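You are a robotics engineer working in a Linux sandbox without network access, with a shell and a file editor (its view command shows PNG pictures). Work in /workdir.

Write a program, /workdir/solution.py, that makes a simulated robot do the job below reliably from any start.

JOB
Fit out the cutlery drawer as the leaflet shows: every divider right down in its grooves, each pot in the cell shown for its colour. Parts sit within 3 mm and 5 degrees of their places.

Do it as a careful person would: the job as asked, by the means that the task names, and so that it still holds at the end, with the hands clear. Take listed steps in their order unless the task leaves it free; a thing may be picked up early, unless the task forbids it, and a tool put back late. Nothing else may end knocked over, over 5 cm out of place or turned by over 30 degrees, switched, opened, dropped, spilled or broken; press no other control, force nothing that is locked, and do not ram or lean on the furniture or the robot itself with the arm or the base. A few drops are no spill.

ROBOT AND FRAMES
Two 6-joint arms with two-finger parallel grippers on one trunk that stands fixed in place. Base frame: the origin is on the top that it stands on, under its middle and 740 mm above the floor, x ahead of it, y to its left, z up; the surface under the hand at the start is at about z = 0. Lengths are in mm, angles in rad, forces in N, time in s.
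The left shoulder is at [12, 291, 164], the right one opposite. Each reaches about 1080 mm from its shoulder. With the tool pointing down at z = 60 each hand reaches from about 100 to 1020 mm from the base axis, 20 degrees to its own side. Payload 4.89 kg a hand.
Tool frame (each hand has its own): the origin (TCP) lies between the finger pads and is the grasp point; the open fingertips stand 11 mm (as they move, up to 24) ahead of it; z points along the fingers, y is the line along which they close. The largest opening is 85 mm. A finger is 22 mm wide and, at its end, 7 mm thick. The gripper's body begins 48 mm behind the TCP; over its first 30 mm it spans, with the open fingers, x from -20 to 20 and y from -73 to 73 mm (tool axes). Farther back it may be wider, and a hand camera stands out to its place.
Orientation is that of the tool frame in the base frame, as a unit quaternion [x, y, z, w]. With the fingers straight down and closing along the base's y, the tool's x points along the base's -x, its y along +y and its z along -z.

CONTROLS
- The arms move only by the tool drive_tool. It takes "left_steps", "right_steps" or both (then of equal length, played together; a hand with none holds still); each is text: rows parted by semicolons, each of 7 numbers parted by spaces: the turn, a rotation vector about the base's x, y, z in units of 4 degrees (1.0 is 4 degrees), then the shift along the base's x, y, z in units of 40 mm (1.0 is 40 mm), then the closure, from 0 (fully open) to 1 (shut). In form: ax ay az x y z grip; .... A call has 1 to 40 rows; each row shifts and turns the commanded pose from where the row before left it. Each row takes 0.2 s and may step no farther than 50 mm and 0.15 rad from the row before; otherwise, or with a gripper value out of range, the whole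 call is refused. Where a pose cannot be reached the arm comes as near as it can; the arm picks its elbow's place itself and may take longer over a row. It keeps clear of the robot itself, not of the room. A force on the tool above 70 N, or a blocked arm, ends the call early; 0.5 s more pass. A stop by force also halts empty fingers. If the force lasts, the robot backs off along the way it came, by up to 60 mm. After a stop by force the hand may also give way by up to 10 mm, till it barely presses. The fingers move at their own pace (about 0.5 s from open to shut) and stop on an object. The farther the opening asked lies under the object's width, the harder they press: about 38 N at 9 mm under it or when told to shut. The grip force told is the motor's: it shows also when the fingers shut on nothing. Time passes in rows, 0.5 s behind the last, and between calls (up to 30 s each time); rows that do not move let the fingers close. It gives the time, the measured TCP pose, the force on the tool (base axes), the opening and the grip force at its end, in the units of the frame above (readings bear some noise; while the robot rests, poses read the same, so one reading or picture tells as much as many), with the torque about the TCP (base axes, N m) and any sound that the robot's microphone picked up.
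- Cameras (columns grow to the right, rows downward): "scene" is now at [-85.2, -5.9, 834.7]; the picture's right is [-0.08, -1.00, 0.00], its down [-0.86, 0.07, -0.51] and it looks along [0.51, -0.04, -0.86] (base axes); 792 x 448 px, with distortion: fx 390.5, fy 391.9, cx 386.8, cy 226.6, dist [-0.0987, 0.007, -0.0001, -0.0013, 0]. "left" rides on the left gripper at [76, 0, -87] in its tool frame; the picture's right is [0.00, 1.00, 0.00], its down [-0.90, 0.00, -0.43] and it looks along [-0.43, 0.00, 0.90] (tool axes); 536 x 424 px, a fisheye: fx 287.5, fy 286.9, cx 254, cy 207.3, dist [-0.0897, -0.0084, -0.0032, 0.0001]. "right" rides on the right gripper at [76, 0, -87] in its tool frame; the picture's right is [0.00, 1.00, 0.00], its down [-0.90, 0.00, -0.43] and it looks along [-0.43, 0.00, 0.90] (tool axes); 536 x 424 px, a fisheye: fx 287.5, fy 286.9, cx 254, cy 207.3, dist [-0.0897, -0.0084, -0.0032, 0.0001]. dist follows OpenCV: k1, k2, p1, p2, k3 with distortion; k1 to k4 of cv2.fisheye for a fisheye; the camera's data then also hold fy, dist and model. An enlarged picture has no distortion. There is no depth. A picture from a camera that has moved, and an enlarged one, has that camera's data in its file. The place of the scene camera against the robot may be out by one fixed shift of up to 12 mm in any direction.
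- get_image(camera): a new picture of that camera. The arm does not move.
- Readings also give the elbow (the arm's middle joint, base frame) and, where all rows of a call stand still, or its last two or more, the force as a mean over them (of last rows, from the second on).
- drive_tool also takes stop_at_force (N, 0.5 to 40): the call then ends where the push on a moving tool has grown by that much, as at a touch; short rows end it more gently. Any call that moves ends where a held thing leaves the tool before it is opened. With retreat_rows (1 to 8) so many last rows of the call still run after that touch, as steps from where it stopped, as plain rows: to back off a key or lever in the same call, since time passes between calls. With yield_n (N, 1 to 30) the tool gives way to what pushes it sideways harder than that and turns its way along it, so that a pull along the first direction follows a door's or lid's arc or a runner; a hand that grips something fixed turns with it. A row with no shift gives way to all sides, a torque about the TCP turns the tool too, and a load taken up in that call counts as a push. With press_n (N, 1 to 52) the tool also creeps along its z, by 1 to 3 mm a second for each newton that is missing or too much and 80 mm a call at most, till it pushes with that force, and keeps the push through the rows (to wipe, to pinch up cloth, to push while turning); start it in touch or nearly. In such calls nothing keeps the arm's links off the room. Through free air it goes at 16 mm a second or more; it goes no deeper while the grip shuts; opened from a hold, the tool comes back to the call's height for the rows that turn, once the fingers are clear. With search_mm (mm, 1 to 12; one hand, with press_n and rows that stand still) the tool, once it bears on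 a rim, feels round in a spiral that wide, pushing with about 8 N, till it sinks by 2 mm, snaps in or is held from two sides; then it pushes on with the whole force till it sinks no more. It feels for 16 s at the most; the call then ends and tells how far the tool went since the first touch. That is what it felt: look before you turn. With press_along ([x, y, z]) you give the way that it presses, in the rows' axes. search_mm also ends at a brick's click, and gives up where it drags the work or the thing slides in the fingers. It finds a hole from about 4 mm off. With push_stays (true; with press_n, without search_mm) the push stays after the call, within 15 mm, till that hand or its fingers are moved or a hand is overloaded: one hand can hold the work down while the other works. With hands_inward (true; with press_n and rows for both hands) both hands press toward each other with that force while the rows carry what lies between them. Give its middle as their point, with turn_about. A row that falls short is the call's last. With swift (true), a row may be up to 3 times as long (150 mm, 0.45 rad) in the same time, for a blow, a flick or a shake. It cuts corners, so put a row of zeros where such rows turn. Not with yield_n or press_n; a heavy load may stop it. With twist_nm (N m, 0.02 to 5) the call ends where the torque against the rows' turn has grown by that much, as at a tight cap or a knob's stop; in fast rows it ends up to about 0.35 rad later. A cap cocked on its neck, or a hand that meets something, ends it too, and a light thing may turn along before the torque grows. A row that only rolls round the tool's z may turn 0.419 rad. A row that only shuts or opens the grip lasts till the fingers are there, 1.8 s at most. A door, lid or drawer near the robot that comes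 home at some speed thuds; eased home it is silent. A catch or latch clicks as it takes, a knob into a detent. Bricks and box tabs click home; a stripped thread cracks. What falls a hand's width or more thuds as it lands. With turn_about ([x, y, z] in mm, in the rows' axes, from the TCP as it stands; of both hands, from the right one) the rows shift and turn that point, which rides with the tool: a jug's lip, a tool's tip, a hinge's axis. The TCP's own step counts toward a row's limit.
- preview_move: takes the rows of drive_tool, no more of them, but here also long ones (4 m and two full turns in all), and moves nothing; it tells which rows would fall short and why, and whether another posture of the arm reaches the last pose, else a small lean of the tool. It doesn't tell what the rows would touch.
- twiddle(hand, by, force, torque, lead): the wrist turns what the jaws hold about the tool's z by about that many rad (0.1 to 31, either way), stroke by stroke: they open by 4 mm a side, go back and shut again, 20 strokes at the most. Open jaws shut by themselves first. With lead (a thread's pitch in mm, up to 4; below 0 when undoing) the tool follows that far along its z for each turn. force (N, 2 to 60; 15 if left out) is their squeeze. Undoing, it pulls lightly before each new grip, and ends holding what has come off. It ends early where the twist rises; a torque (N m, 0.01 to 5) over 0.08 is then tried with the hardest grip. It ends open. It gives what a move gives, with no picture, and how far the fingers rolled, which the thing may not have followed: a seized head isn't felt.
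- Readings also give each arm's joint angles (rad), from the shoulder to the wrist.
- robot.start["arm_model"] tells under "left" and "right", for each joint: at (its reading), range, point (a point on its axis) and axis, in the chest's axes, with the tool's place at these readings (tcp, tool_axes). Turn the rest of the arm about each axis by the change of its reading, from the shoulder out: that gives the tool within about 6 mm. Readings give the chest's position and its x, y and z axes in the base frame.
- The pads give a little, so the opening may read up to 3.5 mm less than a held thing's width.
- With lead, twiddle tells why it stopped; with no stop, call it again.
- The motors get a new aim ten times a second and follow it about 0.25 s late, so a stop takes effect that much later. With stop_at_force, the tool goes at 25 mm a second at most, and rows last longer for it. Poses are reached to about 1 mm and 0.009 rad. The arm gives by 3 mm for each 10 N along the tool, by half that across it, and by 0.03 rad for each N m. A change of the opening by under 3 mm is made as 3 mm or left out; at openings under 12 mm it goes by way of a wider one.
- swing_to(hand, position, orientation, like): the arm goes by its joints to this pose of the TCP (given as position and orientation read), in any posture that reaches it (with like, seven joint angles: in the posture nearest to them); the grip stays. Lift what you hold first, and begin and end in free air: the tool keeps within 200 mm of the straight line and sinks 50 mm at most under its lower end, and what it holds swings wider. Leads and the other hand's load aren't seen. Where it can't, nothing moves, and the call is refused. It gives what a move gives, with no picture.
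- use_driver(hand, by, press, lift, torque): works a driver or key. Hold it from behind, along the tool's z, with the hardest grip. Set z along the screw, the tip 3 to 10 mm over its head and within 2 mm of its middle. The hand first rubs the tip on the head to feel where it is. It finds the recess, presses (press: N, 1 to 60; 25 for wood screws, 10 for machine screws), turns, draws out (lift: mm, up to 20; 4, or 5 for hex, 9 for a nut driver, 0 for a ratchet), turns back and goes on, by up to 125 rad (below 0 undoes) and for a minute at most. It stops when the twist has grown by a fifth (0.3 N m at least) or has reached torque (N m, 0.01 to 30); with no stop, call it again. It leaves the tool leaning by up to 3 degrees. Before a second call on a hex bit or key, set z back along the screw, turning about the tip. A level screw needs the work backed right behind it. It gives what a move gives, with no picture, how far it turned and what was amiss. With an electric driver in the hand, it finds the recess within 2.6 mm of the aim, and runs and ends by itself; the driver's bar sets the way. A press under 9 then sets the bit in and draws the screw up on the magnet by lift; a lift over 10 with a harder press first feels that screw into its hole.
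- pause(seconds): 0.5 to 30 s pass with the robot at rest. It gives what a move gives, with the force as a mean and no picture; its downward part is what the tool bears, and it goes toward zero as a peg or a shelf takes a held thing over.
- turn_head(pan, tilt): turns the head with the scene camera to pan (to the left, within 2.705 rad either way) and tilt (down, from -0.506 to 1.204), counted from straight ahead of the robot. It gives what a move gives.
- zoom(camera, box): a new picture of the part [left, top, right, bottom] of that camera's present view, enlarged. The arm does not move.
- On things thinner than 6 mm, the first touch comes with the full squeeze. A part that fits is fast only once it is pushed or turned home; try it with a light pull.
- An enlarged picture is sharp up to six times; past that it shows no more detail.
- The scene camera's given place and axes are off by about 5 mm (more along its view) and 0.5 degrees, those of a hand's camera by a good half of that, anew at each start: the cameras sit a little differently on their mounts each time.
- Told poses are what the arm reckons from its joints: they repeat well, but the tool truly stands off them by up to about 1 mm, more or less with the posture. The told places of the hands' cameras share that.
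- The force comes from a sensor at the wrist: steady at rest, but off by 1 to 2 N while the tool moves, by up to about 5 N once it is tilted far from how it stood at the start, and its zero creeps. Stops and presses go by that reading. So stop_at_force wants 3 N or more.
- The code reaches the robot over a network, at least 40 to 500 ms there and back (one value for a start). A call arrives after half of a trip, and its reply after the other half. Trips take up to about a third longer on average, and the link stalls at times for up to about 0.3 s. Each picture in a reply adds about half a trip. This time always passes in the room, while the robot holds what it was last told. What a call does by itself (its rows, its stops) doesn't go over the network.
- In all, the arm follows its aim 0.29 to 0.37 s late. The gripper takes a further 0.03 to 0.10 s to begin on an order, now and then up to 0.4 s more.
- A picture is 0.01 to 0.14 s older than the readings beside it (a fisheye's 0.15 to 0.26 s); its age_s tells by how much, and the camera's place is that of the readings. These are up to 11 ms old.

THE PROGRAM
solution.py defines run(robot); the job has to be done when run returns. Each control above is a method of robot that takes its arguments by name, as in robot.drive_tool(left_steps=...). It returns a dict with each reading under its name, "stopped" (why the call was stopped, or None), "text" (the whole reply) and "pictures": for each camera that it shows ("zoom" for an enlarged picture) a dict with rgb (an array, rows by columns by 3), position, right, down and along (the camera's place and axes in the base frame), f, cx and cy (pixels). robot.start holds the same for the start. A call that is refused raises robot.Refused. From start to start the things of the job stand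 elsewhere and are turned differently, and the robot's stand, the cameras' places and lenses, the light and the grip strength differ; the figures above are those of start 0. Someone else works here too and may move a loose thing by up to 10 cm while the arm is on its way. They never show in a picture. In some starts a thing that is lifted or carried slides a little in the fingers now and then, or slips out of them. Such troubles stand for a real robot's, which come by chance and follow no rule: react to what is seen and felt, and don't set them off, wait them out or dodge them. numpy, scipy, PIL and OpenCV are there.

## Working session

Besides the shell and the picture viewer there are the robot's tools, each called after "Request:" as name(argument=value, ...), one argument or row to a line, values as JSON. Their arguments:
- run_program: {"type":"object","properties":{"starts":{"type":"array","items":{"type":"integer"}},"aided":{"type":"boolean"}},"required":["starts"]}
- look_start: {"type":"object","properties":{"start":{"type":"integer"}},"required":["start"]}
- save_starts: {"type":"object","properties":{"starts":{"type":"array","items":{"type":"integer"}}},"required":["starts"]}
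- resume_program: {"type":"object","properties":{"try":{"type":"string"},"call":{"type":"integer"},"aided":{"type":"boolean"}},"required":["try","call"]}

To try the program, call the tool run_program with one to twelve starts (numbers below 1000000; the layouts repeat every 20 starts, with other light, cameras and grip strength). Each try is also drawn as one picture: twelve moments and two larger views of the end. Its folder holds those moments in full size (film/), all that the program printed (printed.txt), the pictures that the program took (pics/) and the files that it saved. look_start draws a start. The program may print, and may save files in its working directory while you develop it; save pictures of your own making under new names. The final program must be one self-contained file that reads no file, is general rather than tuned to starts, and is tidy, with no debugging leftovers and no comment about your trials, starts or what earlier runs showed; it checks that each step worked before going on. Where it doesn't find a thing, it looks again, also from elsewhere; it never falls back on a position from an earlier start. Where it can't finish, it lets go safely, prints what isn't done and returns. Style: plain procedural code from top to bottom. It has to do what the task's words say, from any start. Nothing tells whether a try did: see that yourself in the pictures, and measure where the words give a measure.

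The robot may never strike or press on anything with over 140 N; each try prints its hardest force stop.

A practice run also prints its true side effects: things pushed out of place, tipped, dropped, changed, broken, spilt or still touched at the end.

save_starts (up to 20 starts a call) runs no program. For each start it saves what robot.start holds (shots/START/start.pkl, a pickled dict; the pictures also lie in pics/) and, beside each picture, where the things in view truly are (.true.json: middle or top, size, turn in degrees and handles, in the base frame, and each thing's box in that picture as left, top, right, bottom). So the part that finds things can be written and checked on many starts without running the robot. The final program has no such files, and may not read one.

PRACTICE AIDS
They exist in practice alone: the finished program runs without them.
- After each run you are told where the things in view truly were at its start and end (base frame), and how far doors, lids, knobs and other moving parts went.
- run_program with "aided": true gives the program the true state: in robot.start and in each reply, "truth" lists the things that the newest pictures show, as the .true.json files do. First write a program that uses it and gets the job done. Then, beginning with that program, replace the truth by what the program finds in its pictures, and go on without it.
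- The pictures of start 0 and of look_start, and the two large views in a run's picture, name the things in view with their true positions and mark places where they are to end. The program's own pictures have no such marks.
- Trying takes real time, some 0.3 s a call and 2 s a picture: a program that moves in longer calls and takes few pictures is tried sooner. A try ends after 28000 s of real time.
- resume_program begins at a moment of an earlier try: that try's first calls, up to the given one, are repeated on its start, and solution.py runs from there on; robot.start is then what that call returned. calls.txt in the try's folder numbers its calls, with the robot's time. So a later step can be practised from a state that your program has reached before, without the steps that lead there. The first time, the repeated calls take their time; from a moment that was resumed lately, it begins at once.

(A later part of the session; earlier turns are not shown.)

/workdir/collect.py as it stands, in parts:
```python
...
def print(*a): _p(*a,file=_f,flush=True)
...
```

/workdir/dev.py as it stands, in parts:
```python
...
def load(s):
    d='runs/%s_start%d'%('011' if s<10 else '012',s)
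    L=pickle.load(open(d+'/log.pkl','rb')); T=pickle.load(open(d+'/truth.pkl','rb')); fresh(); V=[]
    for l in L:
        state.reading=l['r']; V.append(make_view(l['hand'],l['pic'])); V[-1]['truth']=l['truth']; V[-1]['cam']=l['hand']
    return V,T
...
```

```bash
cd /workdir; cat src/f_job.py
```

```text
# ---------------------------------------------------------------- taking a part

def seating_grips(kind):
    """Ways to hold a part for seating it: the tool's pose in the part's frame, the width held and a cost."""
    length, width, height = SIZES[kind]
    ways = [(0, width, 0), (180, width, 0)] + [(90, length, 0.5), (-90, length, 0.5)] * ("pot" in kind)
    shifts = {"cross divider": (-30, 30), "lengthwise divider": (0, 15, -15)}.get(kind, (0, -10, 10))
    depths = (20, 13) if "pot" in kind else (30, 22, 14, 7)
    leans = (0, -15, 15) if length > 100 else (0, -15, 15, -28, 28, -40, 40)
    return [{"kind": kind, "width": across, "seats": True,
             "cost": cost + abs(lean) / 8 + abs(shift) / 20 + (depths[0] - depth) / 8,
             "pose": frame((0, 0, height / 2 - depth), (0, 0, yaw))
             @ frame((shift, 0, 0), (0, 180 + lean, 0)) @ frame((0, 0, -fingertip(across)))}
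            for (yaw, across, cost), shift, depth, lean in product(ways, shifts, depths, leans)]


def other_grips(part):
    """Ways to pick up a part by any two opposite faces; they cost more where the pads hold less."""
    pad = np.array(list(product(np.linspace(-9, 9, 4), [0], np.arange(-29, 0, 2))))
    palm = np.array(list(product(range(-20, 21, 10), [0], [-48])))
    grips = []
    for turn in CUBE_TURNS:
        half = abs(turn[:3, :3].T) @ SIZES[part["kind"]] / 2
        if half[1] > 38 or (part["pose"] @ turn)[2, 2] > -0.3:
            continue
        shifts = np.linspace(-1, 1, 2 * int(half[0] / 12) + 1) * (half[0] - 9)
        depths = [depth for depth in (5, 8.5, 14, 22, 30) if depth < 2 * half[2]]
        for shift, depth, lean in product(shifts, depths, range(-45, 46, 15)):
            tip = frame((shift, 0, depth - half[2]), (0, lean, 0))
            held = apply(tip, pad)[(abs(apply(tip, pad)) < half).all(1)]
            slant = np.degrees(np.arccos(-(part["pose"] @ turn @ tip)[2, 2].clip(-1, 1)))
            if len(held) >= 8 and slant < 55 and not (abs(apply(tip, palm)) < half).all(1).any():
                lever = norm((part["pose"] @ turn)[:2, :3] @ held.mean(0))
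                grips.append({"kind": part["kind"], "width": 2 * half[1], "seats": False,
                              "cost": 4 + 24 / len(held) + (lever / 45) ** 2 + slant / 25,
                              "pose": turn @ tip @ frame((0, 0, -fingertip(2 * half[1])))})
    return grips


def corners_of(boxes):
    return np.stack([boxes[:, index, (0, 1, 2)] for index in product((0, 1), repeat=3)], 1).reshape(-1, 3)


def clearance(tool, openings, things, ground=BOARD_TOP):
    """The least gap between the gripper, at a pose and at these openings, and the things or the ground."""
    boxes = np.vstack([gripper_boxes(opening) for opening in openings])
    points = np.vstack([apply(thing["pose"], MODELS[thing["kind"]]["middles"]) for thing in things])
    points = points[norm(points - tool[:3, 3], axis=1) < 150]
    corners = apply(tool, corners_of(boxes))
    corners = corners[corners[:, 2] < 170]
    depths = [depth_inside(points, tool, boxes), ground - corners[:, 2], behind_leaflet(corners)]
    depths += [depth_inside(corners, thing["pose"], hull(thing["kind"])) for thing in things]
    return -np.concatenate(depths).max(initial=-30)


def pick_options(part, grips):
    """Each of these grips that has room at the part, with the opening to come with and a cost."""
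    ground = min(BOARD_TOP, apply(part["pose"], corners_of(hull(part["kind"])))[:, 2].min())
    options = []
    for grip in sorted(grips, key=lambda grip: grip["cost"]):
        tool = part["pose"] @ grip["pose"]
        if tool[2, 2] > -0.55 or sum(option["cost"] < grip["cost"] for option in options) > 40:
            continue
        costs = {}
        for play in (18, 10, 4):
            opening = min(85, grip["width"] + play)
            gap = clearance(tool, (opening, grip["width"]), around(part), ground - 1)
            costs[opening] = 12 / (opening - grip["width"]) + max(0, 4 - gap) / 2 + 9 * (gap < 0) - min(0, gap)
            if gap > 4:
                break
        opening = min(costs, key=costs.get)
        options.append({"part": part, "grip": grip, "opening": opening, "cost": grip["cost"] + costs[opening], "gap": gap})
    return options


def around(part):
    """All known things but this part."""
    return fixtures() + [other for other in state.loose if other is not part]


def approach(tool, distance):
    return tool @ frame((0, 0, -distance))


def choose_grip(hand, places):
    """The best loose part to take for one of the places, and how: gives part, grip, opening, place and target."""
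    choices = []
    for part, place in product(state.loose, places):
        if part["kind"] != place["kind"]:
            continue
        for grip in grips_for(part["kind"]):
            tool = part["pose"] @ grip["pose"]
            for play in (18, 10):
                gap = clearance(tool, grip["width"] + play, around(part))
                if gap > 4:
                    break
            for same in SYMMETRIES[part["kind"]][:2]:
                seat = seated_at(place)["pose"] @ same @ grip["pose"]
                turns = [split(hand, pose)[5] for pose in (tool_pose(hand), tool, seat)]
                cost = grip["cost"] + max(0, 5 - gap) * (1 + (gap < 0)) + (18 - play) / 8 + abs(np.diff(turns)).sum() / 300
                choices.append((cost - 3 * part["merit"], part, grip, grip["width"] + play, place, same))
    for cost, part, grip, opening, place, same in sorted(choices, key=lambda choice: choice[0])[:150]:
        tool, seat = part["pose"] @ grip["pose"], seated_at(place)["pose"] @ same @ grip["pose"]
        if ("pot" in part["kind"] or clearance(seat, grip["width"] + 8, fixtures()) > 1) and reachable(
                hand, approach(tool, 95), tool, at_height(tool, TRAVEL_HEIGHT), raised(seat, 80), seat):
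            note("grip", round(cost, 1), opening, twist_of(inv(upright_tool((0, 0, 0), 0)) @ grip["pose"]), things=[part])
            return part, grip, opening, place, place["pose"] @ same
    return None


def take(hand, part, grip, opening):
    """Check from close by that the part is where it was seen, grip it and lift it."""
    kind, others = part["kind"], around(part)
    state.astray = part["pose"][:3, 3]
    travel(hand, approach(part["pose"] @ grip["pose"], 95))
    set_opening(hand, opening)
    view = look(hand)
    shifts = range(-6, 7, 2)
    seen = best_fit([view], kind, variations(part["pose"], shifts, shifts, [0], [0], [0], [0]),
                    (2, 2, 0.5, 0.5, 0.3, 2), 2, others, 2)
    note("close look", colour_match([view], seen, others), things=[seen], views=[view])
    if seen["support"] < 0.45 or colour_match([view], seen, others) < 0.6:
        raise Mishap(f"a {kind} is no longer where it was seen")
    tool = seen["pose"] @ grip["pose"]
    move(hand, approach(tool, 55))
    if not feel_to(hand, tool, 5):
        move(hand, approach(tool, 60))
        raise Mishap(f"the fingers met something beside a {kind}")
    set_opening(hand, grip["width"] - (4 if "pot" in kind else 10))
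    if abs(opening_of(hand) - grip["width"]) > 2.5:
        set_opening(hand, opening)
        move(hand, approach(tool, 60))
        raise Mishap(f"the fingers did not close on a {kind}")
    state.held[hand], state.astray = dict(grip, origin=seen["pose"]), None
    state.loose = [other for other in state.loose if other is not part]
    if not move(hand, raised(tool, 25), 8):
        raise Mishap(f"a {kind} is stuck")


# ---------------------------------------------------------------- fitting a part

def track_drawer(views, others):
    """Follow the drawer, which stands loose and may have been moved."""
    pose, others, shifts = state.drawer["pose"], fixtures()[1:] + others, range(-8, 9, 4)
    spread = (3, 3, 0.05, 0.01, 0.01, 1)
    seen = best_fit(views, "drawer", variations(pose, shifts, shifts, [0], [0], [0], (-1.5, 0, 1.5)), spread, 2.5, others, 1)
    if seen["support"] < 0.55:
        pose = sweep([*views, look("scene")], "drawer", pose @ frame(turn=(0, 0, -90)), 130, 4)[0][1]
        seen = best_fit(views, "drawer", variations(pose, shifts, shifts, [0], [0], [0], (-1.5, 0, 1.5)), spread, 2.5)
        note("drawer moved", things=[seen], views=views)
    if seen["support"] < 0.4:
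        raise Mishap("the drawer could not be made out")
    state.drawer["pose"] = level_pose(seen["pose"])


def align_on_fixtures(views, others):
    for view in views:
        refine([view], fixtures(), [(view, np.eye(4), (1, 1, 1, 0.1, 0.1, 0.1))], (2, 1.2), others)


def drawer_views(hand, part):
    """Views of a part in or over the drawer, each aligned on the drawer.

    The hand's own camera and the scene camera both look along a lengthwise divider, so the
    other hand's camera looks at that from the side.
    """
    views = [look(hand), zoom_on(apply(part["pose"], MODELS[part["kind"]]["middles"]), 35)]
    if part["kind"] == "lengthwise divider":
        other, = set(SIDES) - {hand}
        station = frame((30, 290 * SIDES[other], 215), (-38 * SIDES[other], 0, 0)) @ upright_tool((0, 0, 0), 0)
        views.append(look_from(other, state.drawer["pose"] @ station))
    track_drawer(views, [part])
    align_on_fixtures(views, [part])
    return views


def measure_held(hand):
    """Where the held part hangs, as seen against the drawer."""
    grip = state.held[hand]
    part = {"kind": grip["kind"], "pose": tool_pose(hand) @ inv(grip["pose"])}
    views = drawer_views(hand, part)
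    note("drawer seen", [round(rated([view], state.drawer, fixtures()[1:] + [part])["support"], 2) for view in views], *[twist_of(v["pose"]) for v in views])
    offset = eye_of(views[0]) @ inv(views[0]["pose"]) @ inv(eye_of(views[0]))
    tool = inv(offset) @ tool_pose(hand)
    pitches = np.arange(-4, 5) * 250 / SIZES[part["kind"]][0]
    guesses = np.array(variations(tool, range(-14, 15, 2), [0], range(-6, 17, 2), [0], pitches, [0])) @ inv(grip["pose"])
    along, across = abs(grip["pose"][:3, 1]) < 0.5, abs(grip["pose"][:3, 1]) > 0.5
    seen = best_fit(views, part["kind"], guesses, (*np.where(along, 4, 0.3), *np.where(across, 3, 0.15)), 2, fixtures())
    if "pot" in part["kind"]:
        rolls = np.array(variations(seen["pose"] @ grip["pose"], [0], (-1, 0, 1), [0], range(-6, 7, 2), (-2, 0, 2), [0]))
        rolled = best_fit(views, part["kind"], rolls @ inv(grip["pose"]), (2, 2, 3, 2, 2, 1), 2, fixtures())
        note("rolled", seen["support"], rolled["support"], twist_of(inv(seen["pose"]) @ rolled["pose"]))
        seen = rolled if rolled["support"] > seen["support"] + 0.04 else seen
    note("held", [round(rated([view], seen, fixtures())["support"], 2) for view in views], twist_of(inv(tool @ inv(grip["pose"])) @ seen["pose"]), things=[seen], views=views, hand=hand)
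    if seen["support"] < 0.4:
        raise Mishap(f"the held {part['kind']} could not be made out")
    state.held[hand] = dict(grip, pose=inv(seen["pose"]) @ tool)
    return seen["pose"]


def insert(hand, target):
    """Lower the held part into the drawer; where it meets something, lift it, look and aim anew."""
    grip = state.held[hand]
    kind = grip["kind"]
    travel(hand, raised(state.drawer["pose"] @ target, 95) @ grip["pose"])
    feel_to(hand, raised(tool_pose(hand), -17))
    for aside, force in ((0, 5), (0, 7), (0.6, 9), (-0.6, 9), (1.2, 9), (-1.2, 9), (0, 12)):
        hold = inv(measure_held(hand)) @ tool_pose(hand)
        seat = state.drawer["pose"] @ target @ frame((0, aside, 0)) @ hold
        rim = raised(seat, WALL_HEIGHT + 4)
        move(hand, at_height(rim, tool_pose(hand)[2, 3]))
        feel_to(hand, rim)
        settle(hand, rim, SIZES[kind][0] / 2)
        note("settled", twist_of(inv(rim) @ tool_pose(hand)))
        feel_to(hand, at_height(tool_pose(hand), seat[2, 3] - 4), force)
        short_by = tool_pose(hand)[2, 3] - seat[2, 3]
        note("lowered", round(short_by, 1), twist_of(inv(rim) @ at_height(tool_pose(hand), rim[2, 3])), state.reading[hand + "_contact_force"], state.reading[hand + "_wrist_torque"])
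        if short_by < (32 if "pot" in kind else 3):  # fingers round a pot stop on the cell's rim
            return
        move(hand, at_height(tool_pose(hand), rim[2, 3] + 15), 10)
    raise Mishap(f"a {kind} does not go into its place")


def release(hand):
    grip = state.held.pop(hand)
    set_opening(hand, grip["width"] + 14)
    move(hand, approach(tool_pose(hand), 50), 15)


def put_down(hand):
    """Set the held part down where it was taken, or else where the hand is."""
    grip = state.held[hand]
    with suppress(Mishap):
        travel(hand, raised(grip["origin"] @ grip["pose"], 60))
    with suppress(Mishap):
        feel_to(hand, at_height(tool_pose(hand), 25))
        state.astray = tool_pose(hand)[:3, 3]
        release(hand)


# ---------------------------------------------------------------- checking

def judge(views, place):
    """Whether the views show a part right down in a place, and the best fit of one at any height there."""
    kind, target = place["kind"], seated_at(place)["pose"]
    others = [state.drawer] + [seated_at(other) for other in state.places if other["filled"] and other is not place]
    pitches = np.arange(-3, 4) * 250 / SIZES[kind][0]
    seen = best_fit(views, kind, variations(target, [0], [0], range(0, 61, 2), [0], pitches, [0]),
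                    (1.5, 1, 3, 1, 2, 1), 2, others, 4)
    down = best_fit(views, kind, variations(target, (-1, 0, 1), (-1, 0, 1), [0], [0], [0], [0]),
                    (1, 1, 0.2, 0.2, 0.05, 1), 1.2, others, 2)
    note("seated", "%.2f %.2f %.2f" % (down["support"], seen["support"], colour_match(views, down, others)), kind, twist_of(inv(target) @ seen["pose"]))
    return down["support"] > max(0.55, seen["support"] - 0.06) and colour_match(views, down, others) > 0.6, seen


def press_down(hand, place):
    """Press on the top of a part in its place; tell whether it is felt to be right down."""
    length, width, height = SIZES[place["kind"]]
    gaps = []
    for along in (-0.36, 0.36) if length > 100 else (0,):
        top, opening = seated_at(place)["pose"] @ frame((along * length, 0, height / 2)), max(0, width - 15)
        tools = [top @ upright_tool((0, 0, fingertip(opening)), yaw) for yaw in (0, 180)]
        tool = min(tools, key=lambda tool: abs(split(hand, tool)[5] - heading(hand, tool)))
        travel(hand, raised(tool, 70))
        set_opening(hand, opening)
        feel_to(hand, raised(tool, -7), 12)
        gaps.append(tool_pose(hand)[2, 3] - tool[2, 3])
        move(hand, raised(tool, 70))
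    note("pressed", np.round(gaps, 1))
    return -4.5 < min(gaps) and max(gaps) < 1.5


def confirm(hand, place):
    """Check that a part sits in its place, by sight and in doubt by touch."""
    state.astray = seated_at(place)["pose"][:3, 3]
    travel(hand, at_height(tool_pose(hand), 190))
    views = drawer_views(hand, seated_at(place))
    is_down, seen = judge(views, place)
    note("inspect", twist_of(inv(seated_at(place)["pose"]) @ seen["pose"]), things=[seen], views=views)
    if not is_down and not (seen["support"] > 0.5 and press_down(hand, place)):
        raise Mishap(f"a {place['kind']} does not sit in its place")
    place["filled"], state.astray = True, None


def check_all(hand):
    """Look over the whole drawer once more, and check again each part that is in doubt."""
    use(hand)
    set_opening(hand, 85)
    views = [look_from(hand, state.drawer["pose"] @ upright_tool(position, yaw)) for position, yaw in STATIONS]
    track_drawer(views, [])
    align_on_fixtures(views, [])
    note("final", views=views)
    for place in [place for place in state.places if not judge(views, place)[0]]:
        place["filled"] = False
        travel(hand, upright_tool(seated_at(place)["pose"][:3, 3] + (0, 0, 145), 0))
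        confirm(hand, place)


# ---------------------------------------------------------------- the job

def find_loose(places):
    """Search for parts for these places: where one went astray, beside the drawer, then all round it."""
    is_long = SIZES[places[0]["kind"]][0] > 100
    kinds = [kind for kind in SIZES if (SIZES[kind][0] > 100) == is_long
             and any(place["kind"] == kind and not place["filled"] for place in state.places)]
    side = 1 if is_long else -1
    zones = [(-10, 285 * side), (80, 400 * side), (0, 0), (-200, 250 * side), (-10, -285 * side), (-200, -250 * side)]
    centres = list(apply(state.drawer["pose"], np.c_[zones, np.zeros(len(zones))]))
    for centre in centres if state.astray is None else [state.astray, *centres]:
        state.hand = "left" if centre[1] > state.drawer["pose"][1, 3] else "right"
        state.loose = survey(state.hand, centre, 200, kinds)
        if any(part["kind"] == place["kind"] for part in state.loose for place in places):
            return
    raise Mishap(f"no {places[0]['kind']} was found")


def fill_one(places):
    """Take one part to one of these places."""
    if not any(part["kind"] == place["kind"] for part in state.loose for place in places):
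        find_loose(places)
    for hand in sorted(SIDES, key=lambda hand: hand != state.hand):
        use(hand)
        if choice := choose_grip(hand, places):
            part, grip, opening, place, target = choice
            take(hand, part, grip, opening)
            insert(hand, target)
            release(hand)
            confirm(hand, place)
            return
    raise Mishap(f"no {places[0]['kind']} can be reached")


def get_ready():
    """Find the drawer, read the leaflet and correct the cameras' places."""
    for hand in SIDES:
        park(hand)
    find_drawer()
    calibrate_scene()
    state.places = read_leaflet()
    for hand in ("right", "left"):
        use(hand)
        calibrate_hand(hand)
    park("left")
    calibrate_scene()


def fit_out():
    """Fill the places in the order of the leaflet's steps, starting afresh after each mishap."""
    mishaps = 0
    while mishaps < 6:
        try:
            empty = [place for place in state.places if not place["filled"]]
            if not empty:
                check_all(state.hand)
                return
            fill_one([place for place in empty if place["step"] == empty[0]["step"]])
            mishaps = 0
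        except (Mishap, state.robot.Refused) as mishap:
            print(f"Trying again: {mishap}.")
            note("mishap", mishap, views=[look("scene")])
            mishaps, state.loose = mishaps + 1, []
            for hand in list(state.held):
                put_down(hand)
            if "found" in str(mishap): break
    raise Unfinished("too many attempts failed in a row")


def run(robot):
    vars(state).update(robot=robot, reading=robot.start, closure=dict.fromkeys(SIDES, 0), hand="left",
                       held={}, places=[], loose=[], astray=None,
                       mounts={camera: {"pose": np.eye(4), "white": np.ones(3)} for camera in ("scene", *SIDES)})
    try:
        get_ready()
        fit_out()
        print("The drawer is fitted out.")
    except (Mishap, Unfinished, robot.Refused) as reason:
        missing = [place["kind"] for place in state.places if not place["filled"]]
        print(f"Not done: {reason}. Still to fit: {', '.join(missing) or 'not known'}.")
    for hand in SIDES:
        with suppress(Mishap, robot.Refused):
            park(hand)
```

```bash
cd /workdir; cat t14.py; echo ------; cat t16.py; echo ------; cat x_drop1.py; echo -----; cat summ.py; echo ----; cat show.py; echo; cat dev.py; ls runs | tail -30
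```

```text
from dev import *
import dev
from multiprocessing import Pool
cv2.setNumThreads(1)
S=pickle.load(open('fallen.pkl','rb'))
def one(k):
    s,i,n=S[k]; V=open_note(n); c=n['things'][0]['pose'][:3,3]; kind=n['things'][0]['kind']; t=time.process_time(); explain(V,fixtures())
    fits=keep_best(search_fallen(V,kind,c,170,fixtures()))
    T=[t for t in n['truth'] if t['name']==kind]; o=[]
    for f in fits[:4]:
        tt=min(T,key=lambda t:norm(t['centre']-f['pose'][:3,3]),default=None)
        e=norm(tt['centre']-f['pose'][:3,3]) if tt else 99
        o.append('%.2f r%d e%.0f t%.0f/%s'%(f['merit'],f['rank'],e,tilt_of(f['pose']),tt and tt['tilt']) if e<8 else '(%.2f)'%f['merit'])
    im=draw(V[2],[f for f in fits if f['merit']>0.5][:3],1.5)[15:495,102:702]; im=cv2.resize(im,(400,320),interpolation=cv2.INTER_AREA); cv2.putText(im,'%d %s'%(k,kind[:5]),(3,16),0,0.55,(0,0,255),2)
    print(k,kind[:5],'%.0fs'%(time.process_time()-t),*([state.dbg] if len(sys.argv)>2 else []),' | '.join(o),flush=True)
    return im,fits
ks=eval(sys.argv[1])
R=Pool(2).map(one,ks,1); ims=[r[0] for r in R]; pickle.dump(dict(zip(ks,[r[1] for r in R])),open('fits.pkl','wb'))
while len(ims)%5: ims.append(ims[0]*0)
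cv2.imwrite('v/a.png',np.vstack([np.hstack(ims[i:i+5]) for i in range(0,len(ims),5)]))
------
from dev import *
from multiprocessing import Pool
cv2.setNumThreads(1)
S=pickle.load(open('fallen.pkl','rb')); F=pickle.load(open('fits.pkl','rb'))
def upright_way(f): return dict(f,pose=max((f['pose']@s for s in SYMMETRIES[f['kind']]),key=lambda p:round(p[2,2],3)))
def one(k):
    s,i,n=S[k]; V=open_note(n); kind=n['things'][0]['kind']; c=n['things'][0]['pose'][:3,3]
    T=[t for t in n['truth'] if t['name']==kind]
    fits=[upright_way(f) for f in F[k] if min([norm(t['centre']-f['pose'][:3,3]) for t in T]+[99])<8]
    if not fits: return
    part=min(fits,key=lambda f:norm(f['pose'][:2,3]-c[:2])-(100 if tilt_of(f['pose'])>10 else 0))
    state.loose=keep_best(fits+[l for l in n['loose'] if l['kind']!=kind and l.setdefault('evidence',0)==0 or 0]); t=time.process_time()
    G=seating_grips(kind)+other_grips(part); O=sorted(pick_options(part,G),key=lambda o:o['cost']); o=O[0]; g=o['grip']
    tool=part['pose']@g['pose']
    print(k,kind[:5],'tilt %.0f n %d %.0fs cost %.1f'%(tilt_of(part['pose']),len(G),time.process_time()-t,o['cost']),'seats' if g['seats'] else '', 'w %.0f/%.0f gap %.1f slant %.0f'%(g['width'],o['opening'],clearance(tool,(o['opening'],g['width']),around(part),0),np.degrees(np.arccos(-tool[2,2]))),apply(g['pose'],(0,0,fingertip(g['width']))).round(),flush=True)
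Pool(2).map(one,eval(sys.argv[1]),1)
------


# ======== dev: collect fallen parts ========
import os
_rng = np.random.default_rng()
def drop_now(hand, target):
    grip = state.held[hand]
    here = tool_pose(hand); top = at_height(here, TRAVEL_HEIGHT)
    goal = at_height(raised(state.drawer["pose"] @ target, 95) @ grip["pose"], TRAVEL_HEIGHT)
    move(hand, top)
    way = way_between(hand, tool_pose(hand), goal, 28, 6.5)[:38]
    k = int(_rng.integers(0, max(1, len(way) - 1)))
    rows = rows_through(hand, way[:k + 3])[hand + "_steps"].split("; ")
    state.closure[hand] = float(1 - min(85, grip["width"] + 12) / 85)
    rows = rows[:k] + [r.rsplit(" ", 1)[0] + " %.3f" % state.closure[hand] for r in rows[k:]]
    del state.held[hand]
    state.reading = state.robot.drive_tool(**{hand + "_steps": "; ".join(rows)})
    return way[min(k, len(way) - 1)][:3, 3]
def fit_out():
    n = int(_rng.integers(0, 8))
    drops = {n, 4 + int(_rng.integers(0, 3)), 7 + int(_rng.integers(0, 2)), 9}
    for i in range(10):
        if i < n or i in drops or n > 3:
            step = state.places[i]["step"]
            places = [p for p in state.places if p["step"] == step and not p["filled"]]
            try:
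                if i not in drops:
                    if i < n: fill_one(places)
                    continue
                if not any(part["kind"] == place["kind"] for part in state.loose for place in places): find_loose(places)
                hand = state.hand; use(hand)
                part, grip, opening, place, target = choose_grip(hand, places)
                take(hand, part, grip, opening)
                c = drop_now(hand, target)
                set_opening(hand, 85)
                hand = "left" if c[1] > state.drawer["pose"][1, 3] else "right"
                for h in SIDES: park(h)
                look("scene")
                views = [zoom_on(c * (1, 1, 0) + list(product((-200, 200), (-200, 200), (0, 80))))]
                set_opening(hand, 85)
                views += [look_from(hand, frame((*c[:2], 0), (0, 0, yaw)) @ upright_tool((-25, 0, 240), 0)) for yaw in (-115, 0, 115)]
                note("fallen", part["kind"], c, things=[{"kind": part["kind"], "pose": frame(c)}], views=views)
                state.loose = []
            except Mishap as m:
                print(m); state.loose = []; state.held = {}
-----
import sys,re,glob,numpy as np
for d in sorted(sum([glob.glob('runs/'+a+'*') for a in sys.argv[1:]],[])):
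    L=open(d+'/log.txt').read().split('\n'); low=[]; out=[]; sup={'close':[], 'held':[]}; slid=[]
    for i,l in enumerate(L):
        m=re.match(r'\[(\d+)\] (\w+)',l)
        if l.startswith('   !'): out.append(re.sub(r'; the commanded pose.*one','',l)[:170])
        if 'Error' in l or 'Unfinished' in l: out.append(l[:170])
        if not m: continue
        n,tag=m.groups(); rest=l.split(':',1)[1]
        try: arr=[np.array(a.replace(',',' ').split(),float) for a in re.findall(r'\[([-\d\s.,e]+)\]',rest)]
        except ValueError: continue
        if tag=='lowered' and not (abs(float(rest.split()[0]))<2 or 17<float(rest.split()[0])<26 and 'pot' in last): low.append(n+':'+rest.split()[0])
        if tag=='held': last='pot' if L[i+1].split()[0] in('green','white') else ''
        if tag in sup: sup[tag].append(float(re.search(r'support ([\d.]+)',L[i+1]).group(1)))
        if tag=='held' and (abs(arr[1][:3]).max()>4 or abs(arr[1][3:]).max()>3): slid.append('%s:%s%s'%(n,L[i+1].split()[0],arr[1].round().astype(int).tolist()))
        if tag=='seated' and float(rest.split()[0])<max(0.55,float(rest.split()[1])-0.06): out.append(l[:130])
        if tag in('mishap','lost','pressed','handed','fallen') or 'moved' in l: out.append(l[:150])
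        if tag=='grip' and float(rest.split()[0])>1.5: out.append(l[:150])
    print(d[5:],'low',' '.join(low),'| min',*['%s %.2f'%(k,min(v)) for k,v in sup.items() if v], *(['slid']+slid)*bool(slid))
    for o in out[:14]: print('   ',o)
----
from dev import *
N=notes(sys.argv[1]); ims=[]
for i in eval(sys.argv[2]):
    n=N[i]
    for v in open_note(n): ims.append(draw(v,(fixtures() if len(sys.argv)<6 else [])+n['things'],2 if 'dist' in v and 'model' in v else 1.5,'%d %s'%(i,n['tag'])))
cols=int(sys.argv[3]) if len(sys.argv)>3 else 2; w=int(sys.argv[4]) if len(sys.argv)>4 else 800
out=[]
for a in ims:
    a=cv2.resize(a,(w,int(a.shape[0]*w/a.shape[1])),interpolation=cv2.INTER_AREA); im=np.zeros((int(w*0.8),w,3),np.uint8); im[:a.shape[0]]=a[:len(im)]; out.append(im)
while len(out)%cols: out.append(out[0]*0)
cv2.imwrite('v/a.png',np.vstack([np.hstack(out[i:i+cols]) for i in range(0,len(out),cols)]))

import pickle, glob, time, sys
src=''.join(open(f).read() for f in sorted(glob.glob('/workdir/src/[a-y]_*.py')))
exec(compile(src,'prog','exec'),globals())
if 'tool_pose' not in globals():
    def tool_pose(hand):
        pose=np.eye(4); pose[:3,:3]=Rotation.from_quat(state.reading[hand+'_orientation']).as_matrix(); pose[:3,3]=state.reading[hand+'_position']; return pose
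    def opening_of(hand): return state.reading[hand+'_width']
from sheet import sheet
def note(*a,**k): pass
np.set_printoptions(precision=2,suppress=True,linewidth=200)
def fresh(): state.mounts={c:dict(pose=np.eye(4),white=np.ones(3,np.float32)) for c in ('scene','left','right')}
def load(s):
    d='runs/%s_start%d'%('011' if s<10 else '012',s)
    L=pickle.load(open(d+'/log.pkl','rb')); T=pickle.load(open(d+'/truth.pkl','rb')); fresh(); V=[]
    for l in L:
        state.reading=l['r']; V.append(make_view(l['hand'],l['pic'])); V[-1]['truth']=l['truth']; V[-1]['cam']=l['hand']
    return V,T
def twist(p): return np.r_[p[:3,3],turn_of(p)]
def draw(view,things,scale=1,text=''):
    im=cv2.resize(np.ascontiguousarray(view['rgb'][:,:,::-1]),None,fx=scale,fy=scale,interpolation=cv2.INTER_CUBIC)
    for t in things:
        P=apply(t['pose'],MODELS[t['kind']]['middles']); P=P[in_sight(view,P,things)]
        for u in project(view,P): cv2.circle(im,tuple(np.round(((u+.5)*scale-.5)*16).astype(int)),14,(0,0,255) if t['kind']!='drawer' else (255,0,0),-1,cv2.LINE_AA,4)
    if text: cv2.putText(im,text,(5,22),0,0.7,(0,255,255),2)
    return im
def calibrated(s):
    V,T=load(s); m,D=pickle.load(open('cal.pkl','rb'))[s]; state.mounts=m; state.drawer=D; state.places=[]
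    for v in V:
        for c in m:
            if v['mount'] is not m[c] and v['cam']==c: v['mount']=m[c]
    return V,T
def tilt_of(p): return np.degrees(np.arccos(np.clip(p[2,2],-1,1)))
def yaw_of(p): return np.degrees(np.arctan2(p[1,0],p[0,0]))
def err(fit,T):
    c=[t for t in T if t['name']==fit['kind']]; t=min(c,key=lambda t:norm(t['centre']-fit['pose'][:3,3]))
    ty=t['yaw']+(90 if 'length' in t['name'] else 0)
    return np.r_[fit['pose'][:3,3]-t['centre'],(yaw_of(fit['pose'])-ty+(180 if 'length' in t['name'] else 90))%(360 if 'length' in t['name'] else 180)-(180 if 'length' in t['name'] else 90),tilt_of(fit['pose'])-t['tilt']]
def notes(run):
    N=pickle.load(open(glob.glob('/workdir/runs/'+run+'*')[0]+'/notes.pkl','rb')) if not run[-1].isdigit() or '_' not in run else pickle.load(open('/workdir/runs/'+run+'/notes.pkl','rb'))
    return N
def open_note(n):
    state.drawer=n['drawer']; state.places=n['places'] if 'places' in n else [dict(kind=k,pose=p,filled=True) for k,p in n['placed']]; state.loose=n['loose']
    for v in n['views']:
        v['rgb']=cv2.imdecode(v['jpg'],1); v['image']=cv2.GaussianBlur(v['rgb'].astype(np.float32),(0,0),0.7); v['unexplained']=np.ones(v['image'].shape[:2],np.float32)
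    state.leaflet_y=n.get('leaflet_y') or [t['centre'][1]-state.drawer['pose'][1,3] for t in (n['truth'] or [])+[dict(name='leaflet',centre=[0,60+state.drawer['pose'][1,3]])] if 'leaflet' in t['name']][0]
    return n['views']
018_start25
018_start26
018_start28
018_start29
018_start30
018_start31
018_start32
018_start38
021_start26
021_start29
021_start31
021_start40
021_start41
021_start42
021_start43
021_start44
021_start45
021_start46
021_start47
021_start48
022_start0
022_start1
022_start2
022_start3
022_start4
022_start5
022_start6
022_start7
022_start8
022_start9
```

```bash
cd /workdir; export OMP_NUM_THREADS=1 OPENBLAS_NUM_THREADS=1; time python t14.py "range(38)" 2>&1 | sort -n; python - <<'E'
import json,glob,collections
c=collections.Counter()
for d in sorted(glob.glob('shots/*')):
    f=glob.glob(d+'/pics/*scene*.true.json')+glob.glob(d+'/*scene*.true.json')
    if not f: continue
    T=json.load(open(f[0])); T=T['things'] if isinstance(T,dict) else T
    for k,v in collections.Counter(t['name'] for t in T).items(): c[k,v]+=1
print(sorted(c.items()))
E
```

```text
0 lengt 32s 0.79 r25 e1 t0/0 | 0.77 r0 e1 t1/0 | 0.74 r3 e1 t1/0 | (0.51)
1 short 14s 0.69 r29 e1 t1/0 | 0.70 r0 e0 t1/0 | (0.45) | (0.43)
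2 white 12s 0.54 r0 e3 t16/14 | 0.73 r3 e2 t87/89 | (0.37)
3 cross 19s 0.72 r0 e1 t0/0 | (0.40) | (0.39)
4 short 14s 0.75 r10 e1 t180/0 | 0.70 r3 e1 t2/0 | 0.71 r20 e2 t7/0 | (0.51)
5 green 11s 0.69 r1 e1 t0/0
6 green 16s 0.69 r1 e1 t0/0 | 0.60 r6 e2 t4/0
7 lengt 19s 0.79 r0 e1 t0/0 | (0.56) | (0.50) | (0.33)
8 short 13s 0.81 r1 e1 t123/57 | (0.59) | (0.54) | (0.50)
9 white 16s 0.64 r4 e2 t1/0 | 0.56 r2 e1 t20/18 | (0.52) | (0.43)
10 green 11s 0.60 r0 e4 t5/0 | (0.44)
11 short 15s 0.59 r19 e3 t30/147 | 0.56 r16 e3 t4/0 | (0.45) | (0.44)
12 short 13s 0.70 r1 e2 t87/90 | (0.49) | (0.46) | (0.46)
13 white 13s 0.67 r1 e1 t0/0 | 0.61 r7 e1 t91/89 | (0.37)
14 lengt 29s 0.76 r16 e1 t0/0 | 0.78 r18 e0 t0/0 | (0.49) | (0.44)
15 short 13s 0.85 r0 e1 t0/0 | (0.66) | (0.69) | (0.57)
16 white 19s 0.75 r0 e1 t90/89 | (0.40) | (0.48) | (0.45)
17 green 10s 0.64 r3 e2 t44/43 | (0.23)
18 cross 23s 0.65 r40 e1 t91/90 | (0.31) | (0.29) | (0.25)
19 short 12s 0.84 r0 e1 t88/90 | (0.39) | (0.40)
20 green 8s 0.66 r0 e1 t2/0
21 white 18s 0.65 r6 e3 t131/50 | (0.52) | (0.47) | (0.39)
22 short 14s 0.75 r0 e1 t115/114 | (0.45) | (0.41)
23 short 14s 0.82 r0 e1 t90/90 | 0.77 r6 e1 t115/114 | (0.42)
24 white 21s 0.62 r2 e1 t44/44 | (0.42) | (0.44)
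25 green 17s 0.60 r1 e1 t1/0 | 0.78 r19 e1 t88/89 | (0.33) | (0.29)
26 short 15s 0.75 r1 e2 t0/0 | 0.79 r3 e2 t108/72 | (0.47)
27 short 15s 0.78 r5 e3 t72/72 | 0.86 r0 e3 t91/90 | (0.46) | (0.43)
28 green 11s 0.62 r1 e2 t45/45
29 green 19s 0.66 r0 e1 t6/7 | (0.27) | (0.37)
30 short 16s 0.70 r1 e1 t45/45 | 0.66 r2 e3 t3/0 | (0.45) | (0.44)
31 short 12s 0.69 r10 e1 t89/90 | (0.41) | (0.37) | (0.35)
32 white 20s 0.62 r2 e2 t13/13 | 0.64 r4 e1 t88/180 | (0.43) | (0.34)
33 green 14s 0.74 r5 e1 t89/89 | (0.19)
34 lengt 27s 0.76 r16 e2 t1/0 | 0.69 r0 e0 t89/89 | (0.49)
35 short 12s 0.82 r0 e2 t0/180 | 0.71 r17 e1 t180/0 | 0.77 r2 e1 t1/0 | (0.57)
36 white 18s 0.62 r0 e2 t22/22 | (0.61) | (0.51) | (0.41)
37 green 12s 0.68 r1 e2 t1/0 | (0.30)
[(('cross divider', 1), 60), (('cutlery drawer leaflet', 1), 60), (('drawer box', 1), 58), (('drawer parts board', 1), 59), (('folded orange t-shirt', 1), 3), (('folded orange t-shirt', 2), 1), (('green pot', 2), 60), (('lengthwise divider', 3), 60), (('orange t-shirt', 1), 57), (('short divider', 3), 60), (('white pot', 2), 60)]
real	5m16.553s
user	9m42.320s
sys	0m25.315s
```

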